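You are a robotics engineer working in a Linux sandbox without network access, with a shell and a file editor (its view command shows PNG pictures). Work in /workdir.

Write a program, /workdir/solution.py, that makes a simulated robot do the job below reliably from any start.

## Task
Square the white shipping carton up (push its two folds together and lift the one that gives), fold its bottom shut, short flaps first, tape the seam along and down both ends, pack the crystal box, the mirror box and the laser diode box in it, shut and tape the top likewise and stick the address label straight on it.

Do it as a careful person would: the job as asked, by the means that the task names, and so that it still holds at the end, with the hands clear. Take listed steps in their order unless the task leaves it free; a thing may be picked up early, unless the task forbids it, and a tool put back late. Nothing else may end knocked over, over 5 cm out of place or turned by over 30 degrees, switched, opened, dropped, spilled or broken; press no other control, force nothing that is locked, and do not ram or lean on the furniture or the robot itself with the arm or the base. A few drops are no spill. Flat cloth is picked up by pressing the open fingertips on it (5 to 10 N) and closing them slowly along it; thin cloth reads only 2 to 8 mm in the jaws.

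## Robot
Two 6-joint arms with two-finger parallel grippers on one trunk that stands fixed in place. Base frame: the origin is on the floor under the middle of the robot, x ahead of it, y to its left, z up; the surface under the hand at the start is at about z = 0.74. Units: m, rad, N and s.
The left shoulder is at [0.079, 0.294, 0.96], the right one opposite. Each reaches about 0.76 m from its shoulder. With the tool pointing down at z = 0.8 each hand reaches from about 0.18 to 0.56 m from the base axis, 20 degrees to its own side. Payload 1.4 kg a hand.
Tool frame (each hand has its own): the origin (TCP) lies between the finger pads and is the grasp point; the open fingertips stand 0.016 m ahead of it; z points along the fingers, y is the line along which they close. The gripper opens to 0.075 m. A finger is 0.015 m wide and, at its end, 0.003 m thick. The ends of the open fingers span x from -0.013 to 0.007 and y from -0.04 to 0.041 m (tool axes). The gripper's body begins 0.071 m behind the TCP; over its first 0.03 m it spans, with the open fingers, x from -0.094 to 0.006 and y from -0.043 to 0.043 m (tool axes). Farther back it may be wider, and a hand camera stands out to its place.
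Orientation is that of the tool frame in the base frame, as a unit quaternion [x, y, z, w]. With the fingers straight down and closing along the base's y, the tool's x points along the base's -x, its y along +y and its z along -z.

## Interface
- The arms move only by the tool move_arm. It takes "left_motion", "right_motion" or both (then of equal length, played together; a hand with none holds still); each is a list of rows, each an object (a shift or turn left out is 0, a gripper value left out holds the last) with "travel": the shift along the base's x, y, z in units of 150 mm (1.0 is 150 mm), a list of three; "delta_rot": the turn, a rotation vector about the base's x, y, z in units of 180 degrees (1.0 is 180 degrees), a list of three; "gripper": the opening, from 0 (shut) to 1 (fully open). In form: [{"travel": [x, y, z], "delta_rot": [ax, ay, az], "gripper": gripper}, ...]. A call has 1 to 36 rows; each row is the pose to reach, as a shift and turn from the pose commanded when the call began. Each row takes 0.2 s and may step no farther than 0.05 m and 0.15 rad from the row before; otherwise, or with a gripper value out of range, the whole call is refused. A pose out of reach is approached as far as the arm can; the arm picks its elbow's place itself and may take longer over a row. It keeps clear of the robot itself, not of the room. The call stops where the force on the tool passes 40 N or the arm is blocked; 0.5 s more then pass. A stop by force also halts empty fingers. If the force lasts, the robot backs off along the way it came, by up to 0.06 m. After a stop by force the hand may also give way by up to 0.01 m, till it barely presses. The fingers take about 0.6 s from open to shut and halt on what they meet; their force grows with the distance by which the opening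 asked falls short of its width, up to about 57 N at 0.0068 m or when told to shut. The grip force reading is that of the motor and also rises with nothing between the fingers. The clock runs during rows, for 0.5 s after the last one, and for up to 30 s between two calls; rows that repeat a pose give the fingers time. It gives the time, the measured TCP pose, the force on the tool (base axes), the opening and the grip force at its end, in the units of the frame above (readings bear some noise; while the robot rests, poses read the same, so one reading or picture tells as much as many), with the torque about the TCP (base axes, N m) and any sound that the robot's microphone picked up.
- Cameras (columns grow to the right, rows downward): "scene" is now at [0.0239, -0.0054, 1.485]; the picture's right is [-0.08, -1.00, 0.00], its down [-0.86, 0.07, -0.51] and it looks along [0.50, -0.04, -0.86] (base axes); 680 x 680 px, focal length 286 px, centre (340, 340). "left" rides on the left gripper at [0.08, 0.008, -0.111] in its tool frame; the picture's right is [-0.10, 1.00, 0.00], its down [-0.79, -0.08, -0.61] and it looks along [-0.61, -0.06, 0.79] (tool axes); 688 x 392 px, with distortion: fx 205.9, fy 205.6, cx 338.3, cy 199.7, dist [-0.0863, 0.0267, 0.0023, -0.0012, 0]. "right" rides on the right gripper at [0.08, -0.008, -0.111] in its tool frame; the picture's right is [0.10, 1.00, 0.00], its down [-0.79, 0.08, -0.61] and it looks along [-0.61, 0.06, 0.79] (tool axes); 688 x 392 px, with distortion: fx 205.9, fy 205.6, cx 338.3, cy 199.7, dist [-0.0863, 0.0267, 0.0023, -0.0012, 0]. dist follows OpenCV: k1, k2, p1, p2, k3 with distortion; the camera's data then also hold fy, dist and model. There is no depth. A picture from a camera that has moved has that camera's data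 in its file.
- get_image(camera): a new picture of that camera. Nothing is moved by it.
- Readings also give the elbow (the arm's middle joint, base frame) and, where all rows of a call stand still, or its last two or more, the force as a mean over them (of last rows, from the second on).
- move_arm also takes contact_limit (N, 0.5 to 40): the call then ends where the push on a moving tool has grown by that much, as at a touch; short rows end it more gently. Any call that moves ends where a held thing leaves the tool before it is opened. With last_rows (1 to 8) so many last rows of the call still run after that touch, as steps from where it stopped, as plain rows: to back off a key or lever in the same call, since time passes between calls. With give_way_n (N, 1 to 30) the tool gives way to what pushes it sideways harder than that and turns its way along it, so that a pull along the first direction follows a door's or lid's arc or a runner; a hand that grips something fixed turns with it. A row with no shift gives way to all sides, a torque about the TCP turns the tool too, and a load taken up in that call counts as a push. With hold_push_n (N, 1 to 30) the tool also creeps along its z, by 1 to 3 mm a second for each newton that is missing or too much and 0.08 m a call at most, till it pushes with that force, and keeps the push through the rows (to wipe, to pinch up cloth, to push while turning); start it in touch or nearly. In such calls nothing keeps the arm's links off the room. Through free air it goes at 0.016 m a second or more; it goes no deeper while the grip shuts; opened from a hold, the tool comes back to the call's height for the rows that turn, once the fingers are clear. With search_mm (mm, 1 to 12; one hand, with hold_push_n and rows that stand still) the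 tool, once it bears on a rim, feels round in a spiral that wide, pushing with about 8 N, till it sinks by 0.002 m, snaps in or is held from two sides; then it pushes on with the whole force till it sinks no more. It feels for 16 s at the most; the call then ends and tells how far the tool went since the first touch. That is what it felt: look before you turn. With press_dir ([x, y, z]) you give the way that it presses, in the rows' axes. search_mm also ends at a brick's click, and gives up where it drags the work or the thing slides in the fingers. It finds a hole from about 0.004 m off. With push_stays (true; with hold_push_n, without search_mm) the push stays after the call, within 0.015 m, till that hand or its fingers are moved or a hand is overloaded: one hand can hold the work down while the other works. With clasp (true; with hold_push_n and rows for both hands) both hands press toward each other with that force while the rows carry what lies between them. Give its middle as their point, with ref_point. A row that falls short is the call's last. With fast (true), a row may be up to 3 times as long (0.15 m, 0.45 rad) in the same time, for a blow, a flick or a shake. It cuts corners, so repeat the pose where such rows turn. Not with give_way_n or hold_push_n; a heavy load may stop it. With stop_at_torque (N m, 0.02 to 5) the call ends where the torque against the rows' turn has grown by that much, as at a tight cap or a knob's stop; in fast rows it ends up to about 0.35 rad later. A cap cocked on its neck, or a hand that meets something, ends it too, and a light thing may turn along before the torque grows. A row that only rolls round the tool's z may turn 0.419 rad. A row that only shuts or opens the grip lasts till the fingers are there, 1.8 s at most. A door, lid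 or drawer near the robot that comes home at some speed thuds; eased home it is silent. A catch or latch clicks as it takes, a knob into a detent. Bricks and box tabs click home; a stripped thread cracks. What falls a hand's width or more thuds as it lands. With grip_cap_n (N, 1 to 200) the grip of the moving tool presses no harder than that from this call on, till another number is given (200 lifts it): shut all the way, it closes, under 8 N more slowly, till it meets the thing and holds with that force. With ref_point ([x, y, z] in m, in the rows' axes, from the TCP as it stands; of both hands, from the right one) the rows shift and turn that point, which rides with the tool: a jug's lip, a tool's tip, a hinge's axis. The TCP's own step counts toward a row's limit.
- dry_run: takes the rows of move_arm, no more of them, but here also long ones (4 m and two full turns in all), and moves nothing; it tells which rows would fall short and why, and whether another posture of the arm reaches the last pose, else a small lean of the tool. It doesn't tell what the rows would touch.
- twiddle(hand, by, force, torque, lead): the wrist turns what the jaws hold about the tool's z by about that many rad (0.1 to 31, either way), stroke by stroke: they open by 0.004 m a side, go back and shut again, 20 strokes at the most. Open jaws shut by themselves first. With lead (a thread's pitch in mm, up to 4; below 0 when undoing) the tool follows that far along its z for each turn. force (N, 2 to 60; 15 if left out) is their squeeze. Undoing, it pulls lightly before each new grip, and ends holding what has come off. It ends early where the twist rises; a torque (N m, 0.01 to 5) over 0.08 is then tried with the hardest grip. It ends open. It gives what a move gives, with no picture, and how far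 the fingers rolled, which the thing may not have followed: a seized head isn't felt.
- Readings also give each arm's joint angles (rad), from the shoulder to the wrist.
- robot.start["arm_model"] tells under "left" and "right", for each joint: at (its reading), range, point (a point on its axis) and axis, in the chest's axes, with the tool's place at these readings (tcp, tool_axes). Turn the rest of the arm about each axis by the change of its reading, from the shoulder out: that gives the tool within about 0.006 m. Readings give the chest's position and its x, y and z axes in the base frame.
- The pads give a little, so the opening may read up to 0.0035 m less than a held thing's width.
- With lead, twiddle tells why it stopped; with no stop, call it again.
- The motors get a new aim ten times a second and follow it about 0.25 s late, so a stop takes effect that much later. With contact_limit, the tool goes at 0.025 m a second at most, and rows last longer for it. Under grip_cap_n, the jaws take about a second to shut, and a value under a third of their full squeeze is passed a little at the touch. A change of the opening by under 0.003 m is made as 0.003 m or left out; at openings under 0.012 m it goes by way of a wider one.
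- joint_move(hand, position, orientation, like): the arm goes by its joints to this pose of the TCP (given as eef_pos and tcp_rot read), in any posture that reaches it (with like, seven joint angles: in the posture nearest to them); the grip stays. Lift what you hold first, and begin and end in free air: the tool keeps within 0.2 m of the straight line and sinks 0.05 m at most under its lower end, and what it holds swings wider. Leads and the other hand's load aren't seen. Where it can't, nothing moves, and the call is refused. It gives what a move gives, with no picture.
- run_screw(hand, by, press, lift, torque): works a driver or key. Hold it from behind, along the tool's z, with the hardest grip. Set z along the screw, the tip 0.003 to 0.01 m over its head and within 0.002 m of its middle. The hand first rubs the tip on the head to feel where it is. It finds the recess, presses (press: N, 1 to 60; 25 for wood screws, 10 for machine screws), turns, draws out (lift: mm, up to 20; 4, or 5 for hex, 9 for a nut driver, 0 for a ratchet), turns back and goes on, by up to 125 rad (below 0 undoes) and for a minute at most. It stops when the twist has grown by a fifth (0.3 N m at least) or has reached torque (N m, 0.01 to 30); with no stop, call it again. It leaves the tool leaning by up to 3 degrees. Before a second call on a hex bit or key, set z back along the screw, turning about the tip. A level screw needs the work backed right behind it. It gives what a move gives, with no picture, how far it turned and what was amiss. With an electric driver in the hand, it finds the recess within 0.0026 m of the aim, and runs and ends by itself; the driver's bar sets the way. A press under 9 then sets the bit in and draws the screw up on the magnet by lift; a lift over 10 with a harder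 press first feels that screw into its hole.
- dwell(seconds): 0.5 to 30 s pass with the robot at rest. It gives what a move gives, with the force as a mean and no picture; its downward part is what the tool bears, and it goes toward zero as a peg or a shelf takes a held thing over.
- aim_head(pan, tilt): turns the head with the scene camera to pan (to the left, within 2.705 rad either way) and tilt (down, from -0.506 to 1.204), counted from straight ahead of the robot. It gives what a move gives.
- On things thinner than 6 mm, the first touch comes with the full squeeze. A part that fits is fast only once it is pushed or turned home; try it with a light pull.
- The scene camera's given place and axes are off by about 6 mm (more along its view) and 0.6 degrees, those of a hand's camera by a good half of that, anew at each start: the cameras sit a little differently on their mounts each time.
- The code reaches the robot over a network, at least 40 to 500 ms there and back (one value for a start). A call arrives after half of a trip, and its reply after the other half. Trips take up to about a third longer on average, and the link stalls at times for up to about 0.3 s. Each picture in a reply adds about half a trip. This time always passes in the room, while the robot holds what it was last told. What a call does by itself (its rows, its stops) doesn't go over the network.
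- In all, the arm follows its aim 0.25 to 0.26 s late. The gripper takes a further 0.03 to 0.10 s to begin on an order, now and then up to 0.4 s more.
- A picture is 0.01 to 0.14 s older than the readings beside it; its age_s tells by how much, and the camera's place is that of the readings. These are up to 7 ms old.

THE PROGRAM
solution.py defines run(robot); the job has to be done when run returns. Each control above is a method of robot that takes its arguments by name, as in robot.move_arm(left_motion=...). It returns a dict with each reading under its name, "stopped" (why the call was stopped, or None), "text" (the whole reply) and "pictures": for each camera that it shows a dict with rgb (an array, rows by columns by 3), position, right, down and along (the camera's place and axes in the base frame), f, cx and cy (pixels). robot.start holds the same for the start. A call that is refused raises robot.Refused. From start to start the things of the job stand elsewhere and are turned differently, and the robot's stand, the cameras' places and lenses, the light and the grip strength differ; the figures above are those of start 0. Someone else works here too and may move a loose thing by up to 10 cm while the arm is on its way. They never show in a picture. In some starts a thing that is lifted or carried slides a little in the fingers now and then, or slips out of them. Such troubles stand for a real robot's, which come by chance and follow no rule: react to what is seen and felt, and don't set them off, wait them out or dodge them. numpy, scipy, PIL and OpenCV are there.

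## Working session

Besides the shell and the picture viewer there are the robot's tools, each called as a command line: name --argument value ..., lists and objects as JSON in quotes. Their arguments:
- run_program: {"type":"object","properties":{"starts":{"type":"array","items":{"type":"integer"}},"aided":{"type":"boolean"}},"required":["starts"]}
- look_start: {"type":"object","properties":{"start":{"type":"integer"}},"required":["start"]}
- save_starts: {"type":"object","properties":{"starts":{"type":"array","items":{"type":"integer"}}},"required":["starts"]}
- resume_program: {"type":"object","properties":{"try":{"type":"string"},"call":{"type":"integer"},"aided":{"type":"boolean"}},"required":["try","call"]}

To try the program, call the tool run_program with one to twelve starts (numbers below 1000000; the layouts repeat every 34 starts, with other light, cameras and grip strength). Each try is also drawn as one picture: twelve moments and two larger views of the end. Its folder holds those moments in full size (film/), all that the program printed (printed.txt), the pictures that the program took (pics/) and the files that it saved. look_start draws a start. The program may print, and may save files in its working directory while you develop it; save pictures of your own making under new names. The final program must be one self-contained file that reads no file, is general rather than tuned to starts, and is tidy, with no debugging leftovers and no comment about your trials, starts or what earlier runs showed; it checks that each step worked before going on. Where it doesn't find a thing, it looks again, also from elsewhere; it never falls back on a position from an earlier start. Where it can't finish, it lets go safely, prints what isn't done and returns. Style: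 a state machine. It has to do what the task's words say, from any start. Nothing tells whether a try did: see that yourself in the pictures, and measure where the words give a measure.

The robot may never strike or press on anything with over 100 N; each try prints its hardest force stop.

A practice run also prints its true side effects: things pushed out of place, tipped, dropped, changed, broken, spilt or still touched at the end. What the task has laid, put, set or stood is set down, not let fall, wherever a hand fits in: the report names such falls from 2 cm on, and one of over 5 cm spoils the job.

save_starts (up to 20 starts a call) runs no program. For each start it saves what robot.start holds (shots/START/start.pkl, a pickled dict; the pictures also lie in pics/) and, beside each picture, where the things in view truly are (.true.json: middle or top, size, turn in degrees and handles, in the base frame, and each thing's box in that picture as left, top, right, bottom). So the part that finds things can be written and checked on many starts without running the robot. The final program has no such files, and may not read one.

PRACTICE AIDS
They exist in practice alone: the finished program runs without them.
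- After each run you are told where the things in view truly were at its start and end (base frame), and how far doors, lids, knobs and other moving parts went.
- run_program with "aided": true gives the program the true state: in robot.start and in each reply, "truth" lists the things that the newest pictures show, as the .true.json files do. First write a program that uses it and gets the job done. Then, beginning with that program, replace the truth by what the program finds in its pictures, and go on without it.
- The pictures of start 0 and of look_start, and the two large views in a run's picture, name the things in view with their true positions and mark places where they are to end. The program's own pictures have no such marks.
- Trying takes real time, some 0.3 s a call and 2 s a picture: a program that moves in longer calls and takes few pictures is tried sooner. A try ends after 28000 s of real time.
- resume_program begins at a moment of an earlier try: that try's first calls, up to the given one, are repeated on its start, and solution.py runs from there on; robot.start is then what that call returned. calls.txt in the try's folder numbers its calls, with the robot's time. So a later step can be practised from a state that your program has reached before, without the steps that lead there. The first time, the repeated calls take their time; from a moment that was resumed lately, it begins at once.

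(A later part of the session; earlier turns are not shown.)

```bash
cd /workdir; cat src/62_setup.py
```

```text
def clasp(middle, hand, off=0., force=0.):
    """The open fingertips on an end wall of the standing carton."""
    way = at(middle(0, SIDE[hand] * (LONG + off)), middle.R @ rot(Y, -12) @ ori(-90 * SIDE[hand], 47), .05, [-.01, 0, .016])
    return pushing(hand, way, -SIDE[hand] * force * middle.R[:, 1])


def rolled_clasp(middle, hand, roll, off, force):
    """The pads' ends on an end wall, steep enough to grip, as the carton is rolled about its middle."""
    R, s, (slant, spin, corner) = middle.R @ rot(Y, roll), SIDE[hand], {'left': (50, 0, -.008), 'right': (67, 180, .007)}[hand]
    way = at(middle.p + R @ [-.04, s * (LONG + off), .004], R @ rot(Y, -slant) @ ori(-90 * s, 72, spin), .05, [corner, 0, .016])
    return pushing(hand, way, -s * force * R[:, 1])


def in_carton(carton, x, y, z, pitch, slant):
    """The left fingertips in the open carton, with the hand lengthwise in it."""
    return at(carton(x, y, z), carton.R @ rot(Y, -slant) @ ori(-90, pitch))


class Job(Handling):
    """The states of the job. Each looks, acts, checks its work and names the state that comes next."""

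    def __init__(self, robot):
        super().__init__(robot)
        self.spot = Frame(.41, -.105, 0)
        self.carton = self.gun = self.gun_home = self.held = self.label = None
        self.boxes, self.end, self.strips, self.opening = {}, 'bottom', 0, 90.

    # ------------------------------------------------------------ getting ready

    def survey(self):
        self.robot.aim_head(pan=-.2, tilt=1.1)
        self.home()
        self.eyes.true_scene()
        flat = self.search('flat carton', find_flat, 'right')
        self.gun = self.gun_home = self.search('tape gun', find_gun, 'right')
        self.label = self.search('address label', find_label, 'left')
        self.boxes = {name: self.find_box(name) for name in BOXES}
        things = [(FLAT[0], flat), (GUN[1], self.gun), (FEEDER[0], self.label)]
        things += [(box_parts(name)[0], box) for name, box in self.boxes.items()]
        for hand in HANDS:
            self.eyes.true_hand(hand, LOOKOUTS[hand], [Part(f(part.corners), part.inside, part.outside) for part, f in things])
            self.home(hand)
        if self.search('flat carton', find_flat, 'right').off(flat) > .004:
            raise Failed('the carton was moved while the hands were trued on it')
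        return self.make_room

    def find_box(self, name):
        return self.search(name, lambda view: find_box(view, name, self.gun), 'left')

    def take_box(self, name, pitch, along=0., solids=()):
        """Grips a box across its width, that far behind its middle, with the left hand tipped along it by about pitch."""
        length, width, height = BOXES[name][1]
        box = self.boxes[name] = self.find_box(name)
        ways = [(box.R @ rot(Z, angle), *lean) for lean in sorted(np.ndindex(5, 5), key=lambda k: np.hypot(k[0] - 2, 1.5 * (k[1] - 2)))
                for angle in range(0, 360, 90 if length == width else 180)]
        grasps = [at(box(0, 0, height - BOX_DEPTH) - along * R[:, 0], R @ rot(X, 9 * (side - 2)) @ ori(0, pitch + 9 * (ahead - 2)))
                  for R, side, ahead in ways]
        solids = [*solids, (self.label, FEEDER_SHAPE)] + [(f, box_parts(n)[0].corners) for n, f in self.boxes.items() if n != name]
        grasp = self.choose('left', [[g, raised(g, .06)] for g in grasps], solids)[0]
        return self.take('left', name, box_parts(name), box, grasp, width, BOX_SQUEEZE)

    def make_room(self):
        """Sets aside, one by one, the boxes that stand where the carton will be worked on."""
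        name = next((n for n, box in self.boxes.items() if self.spot.local(box.p)[1] < .22), None)
        if name is None:
            return self.turn_gun
        free = free_table(self.eyes.look(), [self.boxes[name](box_parts(name)[0].corners)])
        places = self.spot(np.array([[x, y, 0] for x in np.arange(-.21, .12, .01) for y in np.arange(.245, .48, .01)]))
        reach = np.linalg.norm((places - shoulder('left'))[:, :2], axis=1)
        score = np.minimum(free(places), .075) - .05 * abs(reach - .33) - np.maximum(abs(reach - .33) - .1, 0)
        place, width = places[score.argmax()], BOXES[name][1][1]
        if free(place)[0] < .04:
            raise Failed(f'there is no free place for the {name}')
        box, grasp = self.take_box(name, 8)
        target = Frame(*place[:2], box.yaw + heading(place - shoulder('left')) - heading(grasp[1][:, 1]) + 90)
        down, lift = moved(grasp, box, target), .055 if clearance(
            [(box.p + t * (place - box.p) + .07 * Z, grasp[1]) for t in np.linspace(0, 1, 6)], [(self.label, FEEDER_SHAPE)]) > .03 else .095
        self.arms.move(.025, left=[raised(grasp, lift)])
        self.arms.move(.025, by_joints=True, left=[raised(down, lift)])
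        self.arms.move(.012, hold=1, left=[raised(down, -.002)])
        self.let_go('left', width)
        self.home('left')
        self.boxes[name] = self.find_box(name)
        return self.make_room

    def take_gun(self, backward):
        """Grips the gun's handle with the hand camera toward its tail, or toward its head for taping."""
        gun = self.gun = self.search('tape gun', find_gun, 'right')
        grasps = [(gun(HANDLE_GRASP), ori(gun.yaw + 180 * backward, pitch)) for pitch in ((0,) if backward else (15, 8, 0, 24))]
        grasp = self.arms.easiest('right', [[g, raised(g, .08)] for g in grasps])[0]
        self.gun, grasp = self.take('right', 'tape gun', GUN, gun, grasp, HANDLE_WIDTH, 200)
        R = grasp[1].T @ self.gun.R
        self.held = -R @ HANDLE_GRASP, R
        return grasp

    def lay_gun(self, grasp, target):
        """Carries the gun, just gripped where it lay, to a place on the table."""
        arms, down = self.arms, moved(grasp, self.gun, target)
        arms.move(.015, right=[self.bearing_gun(raised(grasp, .045))])
        arms.move(.02, .09, by_joints=True, right=[self.bearing_gun(raised(down, .045))])
        self.check_hold('right', 'tape gun', HANDLE_WIDTH)
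        arms.move(.008, hold=1, right=[down])
        self.let_go('right', HANDLE_WIDTH)
        self.home('right')
        self.gun = self.search('tape gun', find_gun, 'right')

    def turn_gun(self):
        """Lays the gun clear of the carton, turned so that the hand can take it the way it is held for taping."""
        free = free_table(self.eyes.look(), [self.gun(GUN_SHAPE), self.search('flat carton', find_flat, 'right')(FLAT[0].corners)])
        places = [Frame(*self.spot(x, y)[:2], self.spot.yaw + angle) for angle in (-110, -120, -100, -130)
                  for y in (-.36, -.35, -.37, -.34, -.33, -.32) for x in (-.01, .01, -.03, .03, .05, -.05)]
        target = max(places, key=lambda f: min(free(f(.13, .029))[0] / .065, free(f.p)[0] / .03, 1.))
        self.lay_gun(self.take_gun(False), target)
        if self.gun.off(target) > .04 or abs(wrap(self.gun.yaw - target.yaw)) > 15:
            raise Failed('the tape gun does not lie where it was put')
        return self.slide_flat

    def slide_flat(self):
        """Slides the flat carton under two fingertips to the spot, square to it."""
        arms, flat = self.arms, self.search('flat carton', find_flat, 'right')
        target = Frame(*self.spot(.005, .022 - FLAT_SHIFT)[:2], self.spot.yaw)
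        angle = wrap(target.yaw - flat.yaw)
        if flat.off(target) < .018 and abs(angle) < 6:
            return self.square_up
        angle = 0 if abs(angle) > 35 and flat.off(target) > .04 else np.clip(angle, -55, 55)
        paths = {}
        for hand, s in SIDE.items():
            tips = [flat.p + t * (target.p - flat.p) + rot(Z, self.spot.yaw + (t - .5) * angle) @ [0, s * .095, .009 - .003 * s]
                    for t in np.linspace(0, 1, 6)]
            paths[hand] = arms.easiest(hand, [[raised(at(tips[0], R), .08, 0.)] + [at(tip, R) for tip in tips]
                                              for R in (ori(-35 * s, pitch) for pitch in (15, 25, 35, 45))])
        arms.move(by_joints=True, **{h: path[:1] for h, path in paths.items()})
        arms.move(.025, **{h: [raised(path[1], .015)] for h, path in paths.items()})
        arms.move(.008, **{h: [pushing(h, path[1], -4 * Z)] for h, path in paths.items()})
        arms.track(9., 2, .01, **{h: [raised(way, arms.pose(h)[0][2] - way[0][2]) for way in path[1:]] for h, path in paths.items()})
        arms.shift(.02, left=[.02 * Z, .08 * Z], right=[.02 * Z, .08 * Z])
        self.home()
        return self.slide_flat

    # ------------------------------------------------------------ setting the carton up

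    def find_tube(self):
        return self.search('opened carton', lambda view: find_tube(view, self.spot, self.end == 'top'), 'right')

    def find_carton(self, flaps):
        """The standing carton's frame at the height of its upper hinges."""
        loose = flaps == 'up' and self.end == 'bottom'
        self.carton, self.opening = self.search('carton', lambda view: find_carton(view, self.carton, RIM[self.end], flaps, loose), 'right')
        return self.carton.raised(RIM[self.end])

    def stand(self, stage):
        return Frame(*self.spot(*STANDS[stage])[:2], self.spot.yaw)

    def carton_at(self, stage, flaps, within=.02):
        """Finds the standing carton, and slides it between both hands to its stand if it is not there."""
        arms, stand = self.arms, self.stand(stage)
        for _ in range(3):
            rim = self.find_carton(flaps)
            if rim.off(stand) < within and abs(rim.yaw - stand.yaw) < within * 300:
                return rim
            start, end = rim.raised(-.022), stand.raised(RIM[self.end] - .022)
            arms.move(by_joints=True, **{h: [clasp(start.raised(.04), h, .045)] for h in HANDS})
            arms.move(.015, **{h: [clasp(start, h, .006)] for h in HANDS})
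            arms.move(.007, .04, hold=2, **{h: [clasp(f, h, force=5.) for f in (start, end)] for h in HANDS})
            arms.move(.015, **{h: [clasp(end, h, .008), clasp(end.raised(.04), h, .045)] for h in HANDS})
            self.home()
            self.carton = stand
        raise Failed('the carton does not come to its stand')

    def square_up(self):
        """Pushes the folds together and lifts the right one, which gives; then swings one finger over the tube's top."""
        arms = self.arms
        flat = self.search('flat carton', find_flat, 'right')
        tube = Frame(*flat(0, FLAT_SHIFT)[:2], flat.yaw)

        def stop(y, z):
            return at(tube(-.005, LONG + y, z), tube.R @ rot(X, -40) @ ori(), 0.)

        def lift(opening, inward, above, x=-.035, tilt=0, swing=-90):
            R = tube.R @ rot(Z, swing) @ rot(X, tilt) @ ori(0, np.interp(opening, (20, 60), (12, 0)))
            return at(on_fold(tube, opening, x, inward, above), R, OPEN, [.007, -OPEN / 2, .016])

        arms.move(by_joints=True, left=[stop(.025, .1)], right=[lift(0, -.02, .12)])
        arms.move(.018, hold=1, left=[stop(.022, -.004)], right=[lift(0, -.018, -.003)])
        arms.move(.005, left=[stop(-.005, -.004)], right=[lift(0, .015, -.003)])
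        for force, opening in ((6, 12), (17.5, 12), (7, 18)):
            arms.move(.01, hold=1, left=[pushing('left', stop(0, -.004), -force * tube.R[:, 1])],
                      right=[pushing('right', lift(opening, 0, -.003), force * tube.R[:, 1])])
        arms.move(.008, left=[stop(-.005, -.004)], right=[lift(35, .018, -.009)])
        if (arms.goal['right'][0] - arms.pose('right')[0]) @ tube.R[:, 1] > .03:
            arms.move(.01, left=[stop(0, 0), stop(.03, .02)], right=[lift(0, .01, 0), lift(0, -.02, 0)])
            raise Failed('the fold did not give')
        arms.move(.01, left=[stop(-.003, -.003)], right=[lift(a, .015, -.002 - a * .0002) for a in (50, 70, 85)])
        arms.move(.015, .1, right=[lift(85, .015, -.016, -.015, 27)] + [lift(87, .015, -.016, -.015, 27, a) for a in (-60, -30, 0)])
        self.press_top(tube, 88, .07)
        arms.shift(.02, left=[[0, .03, .02], [0, .12, .14]])
        self.overfold(tube, .07)
        return self.check_square

    def press_top(self, tube, opening, inward):
        self.arms.move(.005, hold=1, right=[pushing('right', on_top(tube, opening, inward), tube.R @ [0, 2, -8], LEFT_TIP)])

    def overfold(self, tube, inward):
        """Drags the tube's top past square, since it springs back."""
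        arms = self.arms
        arms.move(.008, hold=5, right=[pushing('right', on_top(tube, a, inward), tube.R @ [0, 3, -8], LEFT_TIP) for a in (100, 110, 120, 130, 136)])
        arms.rest(8)
        arms.move(.01, right=[raised(on_top(tube, a, inward), z) for a, z in ((130, .004), (120, .008), (110, .012), (102, .03))])
        arms.shift(right=[tube.R @ [-.03, -.1, .04]])
        self.home()

    def check_square(self):
        if is_flat(self.eyes.look(), self.spot):
            return self.slide_flat
        tube, opening = self.find_tube()
        if opening > 88:
            return self.stand_up
        self.arms.move(by_joints=True, right=[raised(on_top(tube, opening, .05), .06, OPEN)])
        self.arms.move(.015, right=[raised(on_top(tube, opening, .05), .005)])
        self.press_top(tube, opening, .05)
        self.overfold(tube, .05)
        return self.check_square

    def stand_up(self):
        """Pinches the upper long flap on the near side and draws the lying carton up onto its far end."""
        arms, (tube, _) = self.arms, self.find_tube()
        rim, place = RIM[self.end], self.stand('bottom' if self.end == 'bottom' else 'packing')
        hinge = tube(-WALL, 0, 2 * WIDE - .002)
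        lifts = [(-.06, max(.055, .2 - rim), 40), (-.02, .115, 15), (.045, .088, 14), (.066, .06, 12), (.066, .12, 22)]

        def path(lean):
            hold = lambda yaw, pitch: ori(yaw, pitch, -90) @ rot(Y, lean)
            return [(hinge + tube.R @ shift, hold(tube.yaw, 60), .06) for shift in ([-.11, -.06, .11], [-.105, 0, .03], [-.06, 0, .005], [-.045, 0, .026])] + [
                (place(x, 0, rim + z), hold(place.yaw, pitch)) for x, z, pitch in lifts]

        ways = arms.easiest('right', [path(lean) for lean in (-20, -30, -10)])
        arms.move(by_joints=True, right=ways[:1])
        arms.move(.02, right=ways[1:3])
        arms.move(.008, hold=3, squeeze=200, right=[(*ways[3][:2], 0.)])
        arms.move(.015, .06, right=ways[4:6])
        arms.move(.01, .06, right=ways[6:7])
        arms.move(.006, .06, right=ways[7:8])
        arms.fingers('right', .04)
        arms.move(.02, right=ways[8:])
        self.home('right')
        self.carton = place
        return self.check_standing

    def check_standing(self):
        view = self.eyes.look()
        if self.end == 'bottom' and is_flat(view, self.spot):
            return self.slide_flat
        if find_tube(view, self.spot, self.end == 'top'):
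            return self.check_square if self.end == 'bottom' else self.stand_up
        return self.fold_short_flaps if self.end == 'bottom' else self.pack

    def true_up(self):
        """Draws the near wall along by its flap until the standing carton is square."""
        arms, rim = self.arms, self.find_carton('up')
        slant = WIDE * cos(self.opening)

        def pinch(y, z, grip=None):
            return rim(-.005 - WIDE * sin(self.opening), y, z), rim.R @ ori(0, 14, -90), grip

        arms.move(by_joints=True, right=[pinch(slant, .115, .04)])
        arms.move(.015, right=[pinch(slant, .062)])
        arms.fingers('right', 0., 20)
        arms.move(.005, hold=2, right=[pinch(-1.3 * slant, .062)])
        arms.fingers('right', .04, 200)
        arms.move(.02, right=[pinch(-1.3 * slant, .115)])
        self.home('right')
        return self.fold_short_flaps

    def spread_flaps(self):
        """Bends the long flaps a little outward, so that the short ones go in between them."""
        arms, rim = self.arms, self.find_carton('up')

        def inside(hand, angle, z=0., force=0.):
            outward = -SIDE[hand] * X
            return pushing(hand, over(rim, hand, on_flap(outward, angle, .058, -.006) + [0, -.018 * SIDE[hand], z], 52), rim.R @ outward * force)

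        arms.move(by_joints=True, **{h: [inside(h, 14, .045)] for h in HANDS})
        arms.move(.015, **{h: [inside(h, 14)] for h in HANDS})
        arms.move(.008, hold=3, **{h: [inside(h, 0), inside(h, -26, 0, 3.)] for h in HANDS})
        arms.move(.02, **{h: [inside(h, 10), inside(h, 10, .045)] for h in HANDS})
        self.home()
        return self.fold_short_flaps

    def bend(self, **paths):
        self.arms.move(.008, hold=2, **paths)
        if self.arms.miss(*paths) > .03:
            raise Failed('a flap does not go down')

    def fold_short_flaps(self):
        arms, rim = self.arms, self.carton_at(self.end, 'up')
        if abs(self.opening - 90) > 4:
            return self.true_up

        def prop(hand, off=0., z=-.012):
            return over(rim, hand, (0, SIDE[hand] * (LONG + off + .009), z), 42)

        for hand, s in SIDE.items():
            other = OTHER[hand]
            arms.move(by_joints=True, **{hand: [plough(rim, s * Y, 0, .05)], other: [prop(other, .04, .03)]})
            arms.move(.015, **{hand: [plough(rim, s * Y, 0, .006)], other: [prop(other, .002)]})
            arms.track(9., 1, **{hand: [plough(rim, s * Y, a) for a in (10, 18, 25, 35, 45, 57, 70, 85, 100)], other: [prop(other)]})
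            if arms.miss(hand) > .015 or arms.push(hand, TIP)[2] > -1.8:
                raise Failed('a short flap does not go down')
            arms.move(.02, **{hand: [plough(rim, s * Y, 75), plough(rim, s * Y, 45, .01), plough(rim, s * Y, 10, .05)], other: [prop(other, .002), prop(other, .04, .03)]})
        self.home()
        return self.fold_long_flaps

    def fold_long_flaps(self):
        """The right hand holds the short flaps down while the far long one is bent in, and that one while the near one is."""
        arms, rim = self.arms, self.find_carton('long ones up')

        def keel(y, z):
            return at(rim(-.03, y, z), rim.R @ ori(96, 47, 180), 0., [-.0535, 0, -.0275])

        def pinch(side, angle, grip=0., y=.088, off=0.):
            return over(rim, 'left', on_flap(side * X, angle, .056, off) + y * Y, 65 if side > 0 else 86, grip, side * angle)

        def take(side):
            arms.move(left=[pinch(side, 0, .05, .15)])
            arms.track(left=[pinch(side, 0, .05, .12), pinch(side, 0, .05)], again=1)
            arms.fingers('left', 0., 20)
            arms.track(left=[pinch(side, a) for a in (12, 24, 36, 48)])

        def tip(hand, angle, off=0.):
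            return on_long_flap(rim, hand, angle, .035 * SIDE[hand], off)

        via = [(rim(-.02, -.14, .12), rim.R @ ori(70, 40), 0.), (rim(-.03, -.09, .125), rim.R @ ori(80, 47, 90))]
        arms.move(by_joints=True, left=[over(rim, 'left', (0, .11, .09), 35)], right=via[:1])
        arms.move(right=[via[1], keel(-.05, .1)])
        arms.track(left=[over(rim, 'left', (0, .07, z), 35) for z in (.04, .01, -.01)],
                   right=[keel(-.03, z) for z in (.08, .06, .04, .02)])
        arms.track(right=[keel(-.02, .005), keel(0, .003), keel(0, -.003)])
        arms.move(left=[over(rim, 'left', (0, .1, .05), 35), over(rim, 'left', (0, .15, .06), 50)])
        take(1)
        arms.move(.008, left=[pushing('left', pinch(1, 54), -2.5 * Z)])
        arms.shift(.02, right=[rim.R @ [-.005, -.025, .045], rim.R @ [.005, -.06, .105]])
        arms.move(right=via[::-1] + [tip('right', 55, .04)])
        self.bend(left=[pushing('left', pinch(1, a), -3 * Z) for a in (66, 76)])
        arms.move(.01, right=[tip('right', 76, .008), pushing('right', tip('right', 76), -4.5 * Z)])
        arms.move(hold=3, left=[pinch(1, 74, .028, off=.007)])
        arms.move(.012, left=[pinch(1, 74, .028, .14, .008)])
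        self.bend(right=[pushing('right', tip('right', a), -force * Z) for a, force in ((84, 6), (90, 9))])
        arms.move(left=[pinch(1, 35, .05, .16)])
        take(-1)
        arms.track(left=[pinch(-1, a) for a in (60, 72, 72, 56, 40)])
        arms.fingers('left', .04)
        arms.move(.015, left=[pinch(-1, 38, .04, .14)])
        arms.move(left=[over(rim, 'left', (-.05, .14, .08), 55), tip('left', 30, .015)])
        self.bend(left=[pushing('left', tip('left', a), rim.R @ flap_force(-X, a) * min(a / 40 - .8, 1)) for a in (45, 60, 75, 93)])
        arms.move(.02, **{h: [tip(h, 72), tip(h, 42, .015), over(rim, h, (-.02 * s, .13 * s, .085), 45, lean=15)] for h, s in SIDE.items()})
        self.home()
        return self.tape
```

```bash
cd /workdir; cat src/64_tape.py src/69_machine.py src/50_hands.py
```

```text
    # ------------------------------------------------------------ taping

    def hold_down(self, rim, z=.004, grip=.04, lean=0., force=(0, 0, -9)):
        """The left fingertips on both sides of the seam."""
        return pushing('left', over(rim, 'left', (0, HOLD_Y, z), 48, grip, lean), rim.R @ force)

    def brace(self, rim, off=0., force=(0, 0, 0)):
        """The left hand astride the carton's left edge: one fingertip on the top, the other behind the end wall."""
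        middle = np.array([0, LONG - .03 * cos(36) + off, .004 - .03 * sin(36) + off])
        return pushing('left', at(rim(middle), rim.R @ ori(-90, 36, -90), .06, [-.003, 0, .016]), rim.R @ force)

    def take_brace(self, rim):
        self.arms.move(by_joints=True, left=[self.brace(rim, .045)])
        self.arms.move(.012, left=[self.brace(rim, .005), self.brace(rim, 0, (0, -1, -8))])

    def shut_flaps(self, rim):
        """Presses both long flaps down; then the left hand spreads its fingers over the seam and holds them alone."""
        arms = self.arms

        def tip(hand, angle, off=0.):
            return on_long_flap(rim, hand, angle, HOLD_Y - .065 * (hand == 'right'), off)

        arms.move(by_joints=True, **{h: [raised(tip(h, 25, .015), .04, 0.)] for h in HANDS})
        arms.move(.02, **{h: [tip(h, 25, .015)] for h in HANDS})
        self.bend(**{h: [pushing(h, tip(h, a), rim.R @ flap_force(-s * X, a) * share)
                         for a, share in ((35, .2), (50, .5), (65, .8), (80, 1), (90, 1.4))] for h, s in SIDE.items()})
        arms.move(.01, hold=2, left=[self.hold_down(rim, .007, lean=10, force=(0, 0, -6)), self.hold_down(rim)])
        arms.shift(.02, right=[rim.R @ [0, -.01, .03], rim.R @ [0, -.14, .08]])
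        self.home('right')

    def roller(self, rim, point, lean, force=(0, 0, 0)):
        """The waypoint that has the gun's roller at a point of the carton, its handle leaning back along the seam."""
        p, R = self.held
        R_tool = rim.R @ rot(X, lean) @ np.column_stack([-Z, -Y, -X]) @ R.T
        way = at(rim(point), R_tool, None, p + R @ ROLLER)
        return pushing('right', self.bearing_gun(way), rim.R @ force, p + R @ ROLLER)

    def bearing_gun(self, way):
        return pushing('right', way, GUN_WEIGHT * Z, self.held[0] + self.held[1] @ GUN_MIDDLE)

    def sight_gun(self):
        self.held = refit_held([self.eyes.look(), self.eyes.look('right')], GUN, self.arms.pose('right'), self.held)
        log('    held', self.held and (np.round(self.held[0] * 1e3), np.round(np.degrees(rotvec(self.held[1] @ np.diag([1, -1, -1]))), 1)))
        if self.held is None:
            raise Failed('the tape gun is not in the hand')

    def roll(self, rim, inward, points, lean):
        """Feels for a face with the roller, presses it on, and rolls it through the points, steering out what it misses them by.

        Gives the waypoint at which the roller is off the face again.
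        """
        arms, shift, depth = self.arms, np.zeros(3), -.012
        steps = [(points[0], force) for force in (0, 0, 1.5, 2, 3.5, ROLLING_FORCE)] + [(point, ROLLING_FORCE) for point in points[1:]]
        for point, force in steps:
            point = np.array(point) + depth * inward
            against = {'left': [self.brace(rim, 0, (0, -1 - force, -8))]} if inward[1] else {}
            arms.move(.008, .05, right=[self.roller(rim, point + shift, lean, force * inward)], **against)
            miss = rim.local(arms.point('right', self.held[0] + self.held[1] @ ROLLER)) - point
            if force:
                depth += miss @ inward
                miss -= miss @ inward * inward
            shift = np.clip(shift - (.6 if force else 1) * miss, -.03, .03)
            log('    roll', np.round(point * 1e3), force, np.round(miss * 1e3), np.round(depth * 1e3), np.round(shift * 1e3), arms.heard)
            if np.linalg.norm(miss) > .035 or depth > .03:
                raise Failed('the roller has left its track')
        return self.roller(rim, point + shift - .02 * inward, lean)

    def tape(self):
        """Lays a strip from past the seam's middle to its right end and down that wall, and draws it off."""
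        arms, rim = self.arms, self.find_carton('shut' if self.strips else 'loose')
        if self.strips:
            self.take_brace(rim)
        else:
            self.shut_flaps(rim)
        place = self.take_gun(True)
        via = [self.bearing_gun(way) for way in (raised(place, .03), raised(place, .15), (self.spot(.05, -.345, .29), ori(self.spot.yaw + 40, 40)))]
        rim = self.find_carton('shut')
        arms.move(.015, right=via[:1])
        self.way_back['right'] = via[::-1] + [place]
        arms.move(.03, .11, hold=1, right=via[1:] + [self.roller(rim, (0, -.16, .05), 18), self.roller(rim, (0, -.04, .05), 10)])
        self.sight_gun()
        wall, top = -LONG - ROLLER_RADIUS, .004 + ROLLER_RADIUS
        off = self.roll(rim, -Z, [(0, y, top) for y in (.016, 0, -.017, -.034, -.051, -.068, -.085, -.099)], 8)
        if not self.strips:
            arms.shift(.02, left=[.02 * Z, rim.R @ [0, .04, .06]])
            self.take_brace(rim)
        arms.move(.012, .05, right=[off, self.roller(rim, (0, wall - .012, top + .01), 14), self.roller(rim, (0, wall - .014, -.01), 18)])
        self.sight_gun()
        off = self.roll(rim, Y, [(0, wall, z) for z in (-.012, -.026, -.04, -.054, -.062)], 18)
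        arms.move(.012, .05, right=[off], left=[self.brace(rim, 0, (0, 0, -10))])
        arms.move(.02, .08, right=[self.roller(rim, (0, -.2, .04), 18)])
        self.put_back('right')
        arms.move(.02, left=[self.brace(rim, .005), self.brace(rim, .045)])
        self.home()
        return self.check_tape

    def check_tape(self):
        """Looks for the strip on the seam's right half and on the end wall below it."""
        rim = self.find_carton('loose')
        seam = self.eyes.look().share('tape', rim(spread(.008, (-.1, -.005), .004)))
        self.arms.move(by_joints=True, hold=1, right=[(rim(-.01, -.2, .03), rim.R @ ori(75, 30), OPEN)])
        wall = self.eyes.look('right').share('tape', rim(spread(.008, (-LONG, -LONG), (-.035, -.008))))
        self.home('right')
        log('    taped', seam, wall)
        if min(seam, wall) < .75:
            return self.tape
        self.strips += 1
        return self.turn_carton if self.strips == 1 else self.tip_over if self.end == 'bottom' else self.return_gun

    def turn_carton(self):
        """Turns the carton end for end, in two strokes, with a hand at each of two opposite corners."""
        arms, rim = self.arms, self.find_carton('shut')
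        done = rim.yaw - self.spot.yaw
        if done > 172:
            self.carton = Frame(*rim.p[:2], rim.yaw - 180)
            return self.tape
        outward, end = (X, 110) if done < 70 else (-Y, 180)
        stages = [Frame(*(rim.p + t * (self.stand(self.end).p - rim.p))[:2], rim.yaw + t * (end - done), rim.p[2]) for t in np.linspace(0, 1, 12)]
        arms.move(by_joints=True, **{h: [raised(peg(rim, h, s * outward, .016), .08, 0.)] for h, s in SIDE.items()})
        arms.move(.02, **{h: [peg(rim, h, s * outward, .016)] for h, s in SIDE.items()})
        arms.move(.012, .08, hold=1, **{h: [peg(stage, h, s * outward, -.002) for stage in stages] for h, s in SIDE.items()})
        arms.move(.015, **{h: [peg(stages[-1], h, s * outward, .014), raised(peg(stages[-1], h, s * outward, .014), .08)] for h, s in SIDE.items()})
        self.home()
        self.carton = Frame(*stages[-1].pose)
        return self.turn_carton

    def tip_over(self):
        """Lifts the carton between both hands and lays it on its far wall, with the open end toward the robot."""
        arms, start = self.arms, self.carton_at('bottom', 'shut', .025)
        end = Frame(*self.spot(.005, STANDS['packing'][1] - .005)[:2], self.spot.yaw)

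        def carried(*steps):
            return {h: [rolled_clasp(Frame(*(start.pose + roll / 90 * (end.pose - start.pose)), TABLE + height), h, roll, off, force)
                        for roll, height, off, force in steps] for h in HANDS}

        arms.move(by_joints=True, **carried((20, .19, .03, 0)))
        arms.move(.015, **carried((0, .126, .018, 0), (0, .126, .005, 0)))
        arms.move(.006, hold=1, **carried((0, .126, 0, 7)))
        arms.move(.012, .06, **carried((0, .138, 0, 7), (15, .154, 0, 7), (30, .16, 0, 7), (45, .156, 0, 7), (60, .143, 0, 7)))
        if arms.miss(*HANDS) > .018:
            raise Failed('the carton has slipped from between the hands')
        arms.move(.012, .06, **carried((75, .12, 0, 7), (90, .088, 0, 7)))
        arms.move(.005, hold=1, **carried((90, .077, 0, 7)))
        arms.move(.012, **carried((90, .079, .01, 0), (80, .11, .025, 0), (55, .2, .035, 0)))
        self.home()
        return self.check_tipped

    def check_tipped(self):
        if find_tube(self.eyes.look(), self.spot, True) is None:
            return self.tip_over
        self.end, self.strips = 'top', 0
        return self.stand_up

    # ------------------------------------------------------------ packing

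    def pack(self):
        """Sets the next box down on the carton's floor."""
        name = next(n for n in PACKING if n in self.boxes)
        arms, (along, halfway, (x, y, pitch, slant)), (_, width, height) = self.arms, PACKING[name], BOXES[name][1]
        self.carton_at('packing', 'up', .012)
        _, grasp = self.take_box(name, pitch, along, [(self.carton, standing_parts(RIM['top'], 'up')[0].corners)])
        arms.move(.025, left=[raised(grasp, .06)])
        self.find_carton('up')
        over_it, way_in = in_carton(self.carton, 0, .02, .25, 27, 15), in_carton(self.carton, *halfway[:2], .1, *halfway[2:])
        down = in_carton(self.carton, x, y, FLOOR + height - BOX_DEPTH + width / 2 * sin(slant), pitch, slant)
        beside = in_carton(self.carton, -.04, .22, .245, 27, 15)
        self.way_back['left'].insert(0, beside)
        arms.move(.03, by_joints=True, left=[beside, over_it])
        self.check_hold('left', name, width)
        self.way_back['left'][:0] = [way_in, over_it]
        arms.move(.012, .06, left=[way_in])
        arms.track(3., 0, .008, .05, left=[way_in, raised(down, .04), raised(down, .012)])
        arms.move(.005, hold=1, left=[pushing('left', down, -1.5 * Z)])
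        if arms.pose('left')[0][2] - down[0][2] > .045:
            raise Failed(f'the {name} does not go down into the carton')
        self.way_back['left'], arms.carrying = None, False
        arms.move(.005, hold=3, squeeze=200, left=[(down[0] + (arms.pose('left')[0] - down[0]) * Z, down[1], width + .01)])
        arms.move(.012, .06, left=[raised(down, .045), way_in, over_it])
        return self.check_packing

    def check_packing(self):
        """Looks into the carton; the boxes that don't show there are still to be packed."""
        if self.arms.point('left', TIP)[1] > self.carton.p[1] + LONG:
            self.find_carton('up')
        self.arms.move(.03, by_joints=True, hold=1, left=[in_carton(self.carton, -.01, .06, .245, 30, 15), in_carton(self.carton, -.01, -.03, .225, 36, 15)])
        views = [self.eyes.look('left')]
        self.arms.move(.03, by_joints=True, left=[in_carton(self.carton, -.04, .2, .24, 27, 15)])
        self.home('left')
        views.append(self.eyes.look())
        self.boxes = {name: box for name, box in self.boxes.items() if not any(shows_inside(v, self.carton, name) for v in views)}
        return self.pack if self.boxes else self.fold_short_flaps

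    # ------------------------------------------------------------ finishing

    def return_gun(self):
        self.gun = self.search('tape gun', find_gun, 'right')
        if self.gun.off(self.gun_home) < .02 and abs(wrap(self.gun.yaw - self.gun_home.yaw)) < 7:
            return self.stick_label
        self.lay_gun(self.take_gun(False), self.gun_home)
        return self.return_gun

    def take_label(self):
        """Pinches the label's free end and draws it off the feeder."""
        arms, label = self.arms, self.search('address label', find_label, 'left')
        stations = ((-.1, .09), (-.084, .012), (-.05, .003), (-.07, .015), (-.1, .033), (-.1, .15))
        path = arms.easiest('left', [[(label(x, 0, LABEL_HEIGHT + z), ori(label.yaw, pitch, -90)) for x, z in stations] for pitch in (68, 60, 52)])
        arms.move(by_joints=True, left=[(*path[0], .04)])
        arms.move(.02, left=path[1:2])
        arms.track(4., 1, .01, left=path[1:3])
        arms.fingers('left', 0., 20)
        arms.move(.008, left=path[3:5])
        arms.move(.025, left=path[5:])
        if self.eyes.look('left').share('white', label(spread((-.015, .045), .028, LABEL_HEIGHT))) > .5:
            raise Failed('the label is still on the feeder')

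    def stick_label(self):
        """Lays the label's hanging end on the top; the right hand holds it there while the left lets go, and strokes it down."""
        arms = self.arms
        self.find_carton('shut')
        self.take_label()
        place = self.label_place(self.find_carton('shut'))

        def holding(y, z, grip=None):
            return at(place(0, y, z), place.R @ ori(-90, 62, -90), grip)

        def stroking(y, z, grip=None, force=0.):
            return pushing('right', over(place, 'right', (0, y, z), 45, grip), -force * Z)

        arms.move(.025, .09, by_joints=True, left=[holding(.012, .11)], right=[stroking(-.13, .06, .04)])
        arms.move(.008, hold=1, left=[holding(y, z) for y, z in ((.012, .06), (.02, .045), (.026, .03), (.03, .015))])
        arms.move(.02, right=[stroking(-.045, .03)])
        arms.move(.008, hold=1, right=[stroking(-.045, .004), stroking(-.04, 0, force=7)])
        arms.move(.005, hold=2, squeeze=200, left=[holding(.03, .017, .014)])
        arms.move(.006, left=[holding(.065, .02), holding(.09, .04)])
        self.home('left')
        arms.move(.012, right=[stroking(-.04, .02)])
        for grip in (.016, .052):
            arms.move(.02, right=[stroking(.05, .03, grip)])
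            arms.move(.008, right=[stroking(.05, .003), stroking(.05, 0, force=7), stroking(-.06, 0, force=7), stroking(-.06, .02)])
        arms.move(right=[stroking(-.13, .07)])
        self.home('right')
        return self.check_label

    @staticmethod
    def label_place(rim):
        return Frame(*rim(LABEL_SHIFT, 0)[:2], rim.yaw, rim.p[2] + .004)

    def check_label(self):
        """The label shows where it covers the tape, and its edge there tells whether it is straight."""
        place, view = self.label_place(self.find_carton('shut')), self.eyes.look()
        if view.share('tape', place(spread((-.028, -.012), .035, 0))) > .4:
            return self.stick_label
        edge = [Part(block(*LABEL_HALF[::-1], (0,)), 'white', 'tape')]
        askew = fit([(view, edge, lambda v: Frame(*v, place.p[2]))], place.pose, [.015, .015, 8])[0][2] - place.yaw
        log('    askew', askew)
        if abs(askew) > 7:
            print(f'Not done: the label is askew by {abs(askew):.0f} degrees.')
        return None
    # ------------------------------------------------------------ the machine

    def recover(self):
        """Eases off, puts back what is still held and withdraws, so that a state can begin anew."""
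        for hand in reversed(HANDS):
            for step in (self.ease_off, self.put_back, self.home):
                try:
                    step(hand)
                except (Failed, self.robot.Refused) as trouble:
                    print(f'{step.__name__}: {trouble}')

    def run(self):
        checks = {self.square_up: self.check_square, self.stand_up: self.check_standing, self.tape: self.check_tape,
                  self.tip_over: self.check_tipped, self.pack: self.check_packing, self.stick_label: self.check_label}
        state, entries, failures = self.survey, {}, {}
        while state:
            key = state.__name__, self.end
            entries[key] = entries.get(key, 0) + 1
            if entries[key] > MOST_ENTRIES or failures.get(key, 0) > MOST_FAILURES:
                return print(f'Not done: {key[0]} ({self.end}) and all that follows it.')
            try:
                state = state()
            except (Failed, self.robot.Refused) as trouble:
                print(f'{key[0]}: {trouble}')
                failures[key] = failures.get(key, 0) + 1
                self.recover()
                state = checks.get(state, state)
        print('The job is at its end.')


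def run(robot):
    Job(robot).run()


# ---------------------------------------------------------------- handling

HOME = {'left': (np.array([.24, .31, 1.]), ori(0, 5)), 'right': (np.array([.22, -.48, 1.]), ori(-45, 5))}
LOOKOUTS = {hand: [(np.array([x, s * y - .1, z]), ori(s * yaw, pitch, s * roll)) for x, y, z, yaw, pitch, roll in (
    (.33, .3, .89, -45, 10, 0), (.35, .19, .9, -88, 45, 0), (.4, .12, .89, -40, 35, 60), (.33, .06, .92, 0, 5, 0),
    (.4, .12, .89, -40, 35, -70))] for hand, s in SIDE.items()}
SEARCH_POSES = {hand: [(np.array([x, s * y, .98]), ori(s * yaw, 0)) for x, y, yaw in poses] for hand, s, poses in (
    ('left', 1, ((.3, .25, 0), (.3, .15, -45))), ('right', -1, ((.3, .4, 0), (.2, .5, 70))))}


def raised(way, height, grip=None):
    return way[0] + height * Z, way[1], grip


def backed(way, distance, grip=None):
    return way[0] - distance * way[1][:, 2], way[1], grip


def leaning(hand, point, lean):
    """The turn that tips a hanging tool away from the hand's shoulder."""
    return rot(np.cross(point - shoulder(hand), Z), lean)


def moved(way, old, new):
    """The waypoint that stands to the new frame as this one does to the old."""
    return (new(old.local(way[0])), new.R @ old.R.T @ way[1], *way[2:])


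class Handling:
    """What the states of the job have in common: looking for things, taking them up and setting them down."""

    def __init__(self, robot):
        self.robot, self.arms = robot, Arms(robot)
        self.eyes, self.way_back = Eyes(robot, self.arms), {h: None for h in HANDS}

    def home(self, *hands):
        hands = hands or HANDS
        self.arms.move(.045, .14, by_joints=True, hold=1, **{h: [HOME[h]] for h in hands})
        self.arms.resync(*hands)

    def search(self, what, find, hand):
        """Looks for a thing with the scene camera, and then with the hand out of its way and with the hand's own."""
        found = find(self.eyes.look())
        for way in SEARCH_POSES[hand]:
            if found is None:
                self.arms.move(by_joints=True, hold=1, **{hand: [way]})
                found = find(self.eyes.look()) or find(self.eyes.look(hand))
                self.home(hand)
        if found is None:
            raise Failed(f'the {what} is not to be seen')
        return found

    def choose(self, hand, paths, solids):
        """The first of the paths that is easy to reach and clear of the solids, or else the nearest to that."""
        return max(paths, key=lambda path: min(self.arms.margin(hand, path) / .1, clearance(path, solids) / .008, 1.))

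    def take(self, hand, what, parts, frame, grasp, width, squeeze, hover=.085):
        """Grips a thing from above, after a last look at it from there. Gives its frame and the grasp."""
        arms = self.arms
        arms.move(by_joints=True, **{hand: [raised(grasp, hover + .05, OPEN)]})
        arms.move(hold=1, **{hand: [raised(grasp, hover)]})
        seen = refine(self.eyes.look(hand), parts, frame)
        if seen is None:
            raise Failed(f'the {what} is no longer where it was')
        grasp = moved(grasp, frame, seen)
        arms.move(.014, hold=1, **{hand: [raised(grasp, .04, min(width + .03, OPEN)), grasp]})
        arms.fingers(hand, 0., squeeze)
        self.way_back[hand] = [raised(grasp, .12), raised(grasp, .03), grasp]
        self.check_hold(hand, what, width)
        arms.carrying = True
        return seen, grasp

    def check_hold(self, hand, what, width):
        if abs(self.arms.gap(hand) - width + .002) > .007:
            raise Failed(f'the {what} is not in the fingers')

    def let_go(self, hand, width, rise=.1):
        self.way_back[hand], self.arms.carrying = None, False
        self.arms.fingers(hand, min(width + .022, OPEN), 200)
        self.arms.shift(.025, **{hand: [.04 * Z, rise * Z]})

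    def holds(self, hand):
        return self.way_back[hand] is not None and self.arms.gap(hand) > .008

    def ease_off(self, hand):
        """Takes the load off a hand and draws it back and up, out of whatever it touches."""
        arms = self.arms
        arms.shift(.01, **{hand: [0 * Z]})
        if not self.holds(hand):
            arms.fingers(hand, min(arms.gap(hand) + .012, OPEN), 200)
        back = .03 * Z - .04 * arms.pose(hand)[1][:, 2]
        arms.shift(.015, **{hand: [back * [0, 0, 1] if self.holds(hand) else back, back + .04 * Z]})

    def put_back(self, hand):
        if self.holds(hand):
            self.arms.move(.025, .09, **{hand: self.way_back[hand][:-1]})
            self.arms.move(.008, hold=1, **{hand: self.way_back[hand][-1:]})
            self.let_go(hand, self.arms.gap(hand))
        self.way_back[hand] = None
        self.arms.carrying = any(self.way_back.values())
```

```bash
cd /workdir; cat src/10_kin.py src/20_arms.py
```

```text
# ---------------------------------------------------------------- the arms' geometry

HANDS = ('left', 'right')
SIDE = {'left': 1., 'right': -1.}
OTHER = {'left': 'right', 'right': 'left'}
LIMITS = np.array([[-2.5, 2.5], [-1.536, 2.059], [.464, 3.054], [-1.536, 1.536], [-1.536, 1.536], [-2.059, 2.059]])
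STIFFNESS = np.array([80., 80., 80., 6.3, 6.3, 6.3])
UPPER_ARM, FOREARM, WRIST, ELBOW_SET = .264, .25224, .074, .24018
STRETCH = .513
WRIST_TO_TCP = np.array([.044, 0, .1662])
OPEN = .075
TIP = np.array([0, 0, .016])


def shoulder(hand):
    return np.array([.06, .3 * SIDE[hand], .96])


def joints(hand, p, R):
    """The six joint angles for a tool pose. Where it is too far, the elbow reads less than straight."""
    w = p - R @ WRIST_TO_TCP - shoulder(hand)
    swing = np.arctan2(w[1], w[0])
    c, s = np.cos(swing), np.sin(swing)
    A = np.array([[c, s, 0], [-s, c, 0], [0, 0, 1]]) @ R
    dip = np.arctan2(-A[2, 2], A[0, 2])
    u, v = np.hypot(w[0], w[1]) - .02 - WRIST * np.cos(dip), w[2] + WRIST * np.sin(dip)
    far = np.hypot(u, v)
    d = np.clip(far, .03, STRETCH)
    lift = np.pi / 2 - np.arctan2(v, u) - np.arccos((UPPER_ARM ** 2 + d * d - FOREARM ** 2) / (2 * UPPER_ARM * d))
    bend = np.pi - np.arccos((UPPER_ARM ** 2 + FOREARM ** 2 - d * d) / (2 * UPPER_ARM * FOREARM)) + ELBOW_SET
    under = np.array([-np.sin(dip), 0, -np.cos(dip)])
    return np.array([swing, lift, bend - 10 * max(far - STRETCH, 0), dip - lift - bend + np.pi / 2,
                     np.arcsin(np.clip(A[1, 2], -1, 1)), np.arctan2(-under @ A[:, 1], under @ A[:, 0])])


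def tool_pose(hand, q):
    """The tool pose at these joint angles."""
    swing, lift, bend, pitch, yaw, roll = q
    dip, fore = pitch + lift + bend - np.pi / 2, lift + bend - ELBOW_SET
    u = .02 + UPPER_ARM * np.sin(lift) + FOREARM * np.sin(fore) + WRIST * np.cos(dip)
    v = UPPER_ARM * np.cos(lift) + FOREARM * np.cos(fore) - WRIST * np.sin(dip)
    A = turn(swing * Z)
    R = A @ turn((np.pi / 2 + dip) * Y) @ turn(-yaw * X) @ turn(roll * Z)
    return shoulder(hand) + A @ [u, 0, v] + R @ WRIST_TO_TCP, R


def sag(hand, p, R, point, force):
    """How far the soft joints give at a pose under a force on a point of the tool."""
    q = joints(hand, p, R)
    p, R = tool_pose(hand, q)
    torque = np.zeros(6)
    for i, nudge in enumerate(1e-4 * np.eye(6)):
        p1, R1 = tool_pose(hand, q + nudge)
        torque[i] = (p1 + R1 @ R.T @ (point - p) - point) @ force / 1e-4
    return torque / STIFFNESS


def at(point, R, grip=None, local=TIP):
    """The waypoint that brings a point of the tool to a place."""
    return np.asarray(point, float) - R @ np.asarray(local, float), R, grip


def pushing(hand, way, force, local=TIP):
    """The waypoint with the added lead by which a point of the tool exerts a force there."""
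    p, R, grip, lead = *way, *(None, None, None, 0.)[len(way):]
    return p, R, grip, lead + sag(hand, p, R, p + R @ local, force)


class Failed(Exception):
    """A step did not work out."""


class Arms:
    """Moves the arms through waypoints (position, orientation, opening, lead); None keeps a value.

    Waypoints are true poses: error holds how far each arm's joints and foot are from their readings.
    The joints are soft, so each arm is aimed beyond its waypoint by a lead, which takes up loads.
    """

    def __init__(self, robot):
        self.robot, self.last = robot, robot.start
        self.error = {h: np.zeros(9) for h in HANDS}
        self.aim = {h: self.reading(h) for h in HANDS}
        self.goal = dict(self.aim)
        self.lead = {h: np.zeros(6) for h in HANDS}
        self.grip = {h: None for h in HANDS}
        self.heard, self.carrying = '', False

    def reading(self, hand):
        return np.array(self.last[hand + '_eef_pos']), Rotation.from_quat(self.last[hand + '_tcp_rot']).as_matrix()

    def pose(self, hand):
        p, R = tool_pose(hand, joints(hand, *self.reading(hand)) + self.error[hand][:6])
        return p + self.error[hand][6:], R

    def angles(self, hand, p, R, *_):
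        """What the joints read at a true pose."""
        return joints(hand, p - self.error[hand][6:], R) - self.error[hand][:6]

    def nearest(self, hand, p, R):
        """The joint angles for a pose. Where it is out of reach, the orientation gives way before the fingertips' place."""
        q, low, high = self.angles(hand, p, R), LIMITS[:, 0] + .03, LIMITS[:, 1] - .03

        def misses(q):
            place, axes = tool_pose(hand, q + self.error[hand][:6])
            return np.append(place + self.error[hand][6:] + axes @ TIP - p - R @ TIP, .04 * rotvec(axes @ R.T))

        inside = np.clip(q, low, high)
        return q if (q == inside).all() else least_squares(misses, inside, bounds=(low - .001, high + .001), max_nfev=12).x

    def margin(self, hand, path):
        """How far (rad) the joints stay from their limits along a path; negative where it is out of reach."""
        q = np.array([self.angles(hand, *way) for way in path])
        return min((q - LIMITS[:, 0]).min(), (LIMITS[:, 1] - q).min())

    def easiest(self, hand, paths, enough=.12):
        """The first of the paths that the arm can follow with ease, or else the one that comes nearest to that."""
        return max(paths, key=lambda path: min(self.margin(hand, path), enough))

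    def point(self, hand, local):
        p, R = self.pose(hand)
        return p + R @ local

    def miss(self, *hands):
        """How far the hands are, at most, from their last waypoints."""
        return max(np.linalg.norm(self.pose(h)[0] - self.goal[h][0]) for h in hands)

    def gap(self, hand):
        return self.last[hand + '_finger_gap']

    def push(self, hand, local=(0, 0, 0)):
        """The force that a point of the tool exerts, judged by how far the joints stay behind their aim."""
        p, R = self.pose(hand)
        behind = joints(hand, *self.aim[hand]) - joints(hand, *self.reading(hand))
        per_newton = np.column_stack([sag(hand, p, R, p + R @ local, axis) for axis in (X, Y, Z)])
        weight = np.sqrt(STIFFNESS)
        return np.linalg.lstsq(per_newton * weight[:, None], behind * weight, rcond=None)[0]

    def rest(self, seconds):
        self.last = self.robot.dwell(seconds=seconds)

    def move(self, speed=.035, spin=.12, hold=0, by_joints=False, squeeze=None, **paths):
        """Plays the paths of one or both hands together, waypoint by waypoint. The speeds are per row of 0.2 s."""
        rows = {h: [] for h in paths}
        for i in range(max(map(len, paths.values()))):
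            legs = {h: self._leg(h, path[min(i, len(path) - 1)], by_joints) for h, path in paths.items()}
            count = max(self._count(leg, speed, spin) for leg, _ in legs.values())
            for h, (leg, grip) in legs.items():
                rows[h] += [(*leg(k / count), grip) for k in range(1, count + 1)]
        for h in rows:
            rows[h] += [rows[h][-1]] * hold
        self._send(rows, {} if squeeze is None else {'grip_cap_n': squeeze})

    def _leg(self, hand, way, by_joints):
        """The aim as a function of the progress toward a waypoint, and the opening to ask for on the way."""
        (p0, R0), lead0 = self.goal[hand], self.lead[hand]
        p, R, grip, lead = *way, *(None, None, None, np.zeros(6))[len(way):]
        p, R = p0 if p is None else np.asarray(p, float), R0 if R is None else R
        q0, q1, twist = self.nearest(hand, p0, R0), self.nearest(hand, p, R), rotvec(R @ R0.T)

        def leg(t):
            q = q0 + t * (q1 - q0) if by_joints else self.nearest(hand, p0 + t * (p - p0), turn(t * twist) @ R0)
            return tool_pose(hand, np.clip(q + lead0 + t * (lead - lead0), LIMITS[:, 0] + .015, LIMITS[:, 1] - .015))

        self.goal[hand], self.lead[hand] = (p, R), lead
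        self.grip[hand] = self.grip[hand] if grip is None else grip
        return leg, self.grip[hand]

    @staticmethod
    def _count(leg, speed, spin):
        poses = [leg(t) for t in np.linspace(0, 1, 7)]
        return int(1 + sum(max(np.linalg.norm(b[0] - a[0]) / speed, np.linalg.norm(rotvec(b[1] @ a[1].T)) / spin)
                           for a, b in zip(poses, poses[1:])))

    def _send(self, rows, options):
        """Sends the rows in as many calls as it takes, with steps put in where one would be too long."""
        rows, interrupted = list(zip(*([(h, *row) for row in hand_rows] for h, hand_rows in rows.items()))), 0
        self.heard = ''
        while rows:
            now, call, sent = dict(self.aim), {}, 0
            for _ in range(36):
                if sent == len(rows):
                    break
                steps = [(p - now[h][0], rotvec(R @ now[h][1].T)) for h, p, R, _ in rows[sent]]
                parts = int(1 + max(max(np.linalg.norm(s) / .049, np.linalg.norm(t) / .147) for s, t in steps))
                for (h, _, _, grip), (shift, twist) in zip(rows[sent], steps):
                    now[h] = now[h][0] + shift / parts, turn(twist / parts) @ now[h][1]
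                    row = {'travel': ((now[h][0] - self.aim[h][0]) / .15).tolist(),
                           'delta_rot': (rotvec(now[h][1] @ self.aim[h][1].T) / np.pi).tolist()}
                    call.setdefault(h + '_motion', []).append(row if grip is None else {**row, 'gripper': grip / OPEN})
                sent += parts == 1
            self.last = self.robot.move_arm(**call, **options)
            self.heard += str(self.last.get('heard', ''))
            stop = self.last['stopped'] or ' '.join(k for k in self.last if 'out of reach' in k)
            if not stop:
                self.aim, rows = now, rows[sent:]
                continue
            still = tuple((h, *self.aim[h], None) for h in HANDS if h + '_motion' not in call)
            self.aim = {h: self.reading(h) for h in HANDS}
            if 'held thing' not in stop or self.carrying or interrupted == 2:
                self.slacken(*HANDS)
                raise Failed(f'the arm was stopped ({stop})')
            reached = min(range(sent or 1), key=lambda i: sum(np.linalg.norm(p - self.aim[h][0]) for h, p, _, _ in rows[i]))
            rows, interrupted = [row + still for row in rows[reached:]], interrupted + 1

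    def slacken(self, *hands):
        """Takes where the hands are as their waypoints, so that the next move eases off from there."""
        for h in hands:
            self.goal[h] = self.pose(h)
            self.lead[h] = joints(h, *self.aim[h]) - joints(h, *self.reading(h))

    def track(self, most=12., again=0, speed=.015, spin=.08, **paths):
        """Follows the paths against resistance, adding to the lead what each waypoint is missed by.

        No hand is led to push with more than about `most` newtons.
        """
        for i in range(max(map(len, paths.values())) + again):
            lead = {}
            for h in paths:
                lead[h] = self.lead[h]
                if i:
                    lead[h] = lead[h] + .8 * (self.nearest(h, *self.goal[h]) - joints(h, *self.reading(h)))
                    lead[h] = np.clip(lead[h] * min(1., most / max(np.linalg.norm(self.push(h)), 1e-6)), -.3, .3)
            self.move(speed, spin, **{h: [(*path[min(i, len(path) - 1)], None)[:3] + (lead[h],)] for h, path in paths.items()})

    def shift(self, speed=.03, **shifts):
        """Moves hands from where they are by the given shifts, one after the other, and drops their leads."""
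        self.slacken(*shifts)
        self.move(speed, **{h: [(self.goal[h][0] + s,) for s in np.reshape(shift, (-1, 3))] for h, shift in shifts.items()})

    def fingers(self, hand, grip, squeeze=None):
        self.move(hold=2, squeeze=squeeze, **{hand: [(None, None, grip, self.lead[hand])]})

    def resync(self, *hands):
        """At rest in free air the hands are where they are aimed; this clears what a stop has left over."""
        for h in hands:
            p, R = self.reading(h)
            if np.linalg.norm(p - self.aim[h][0]) > .008 or np.linalg.norm(rotvec(R @ self.aim[h][1].T)) > .035:
                self.aim[h] = p, R
                self.slacken(h)
```

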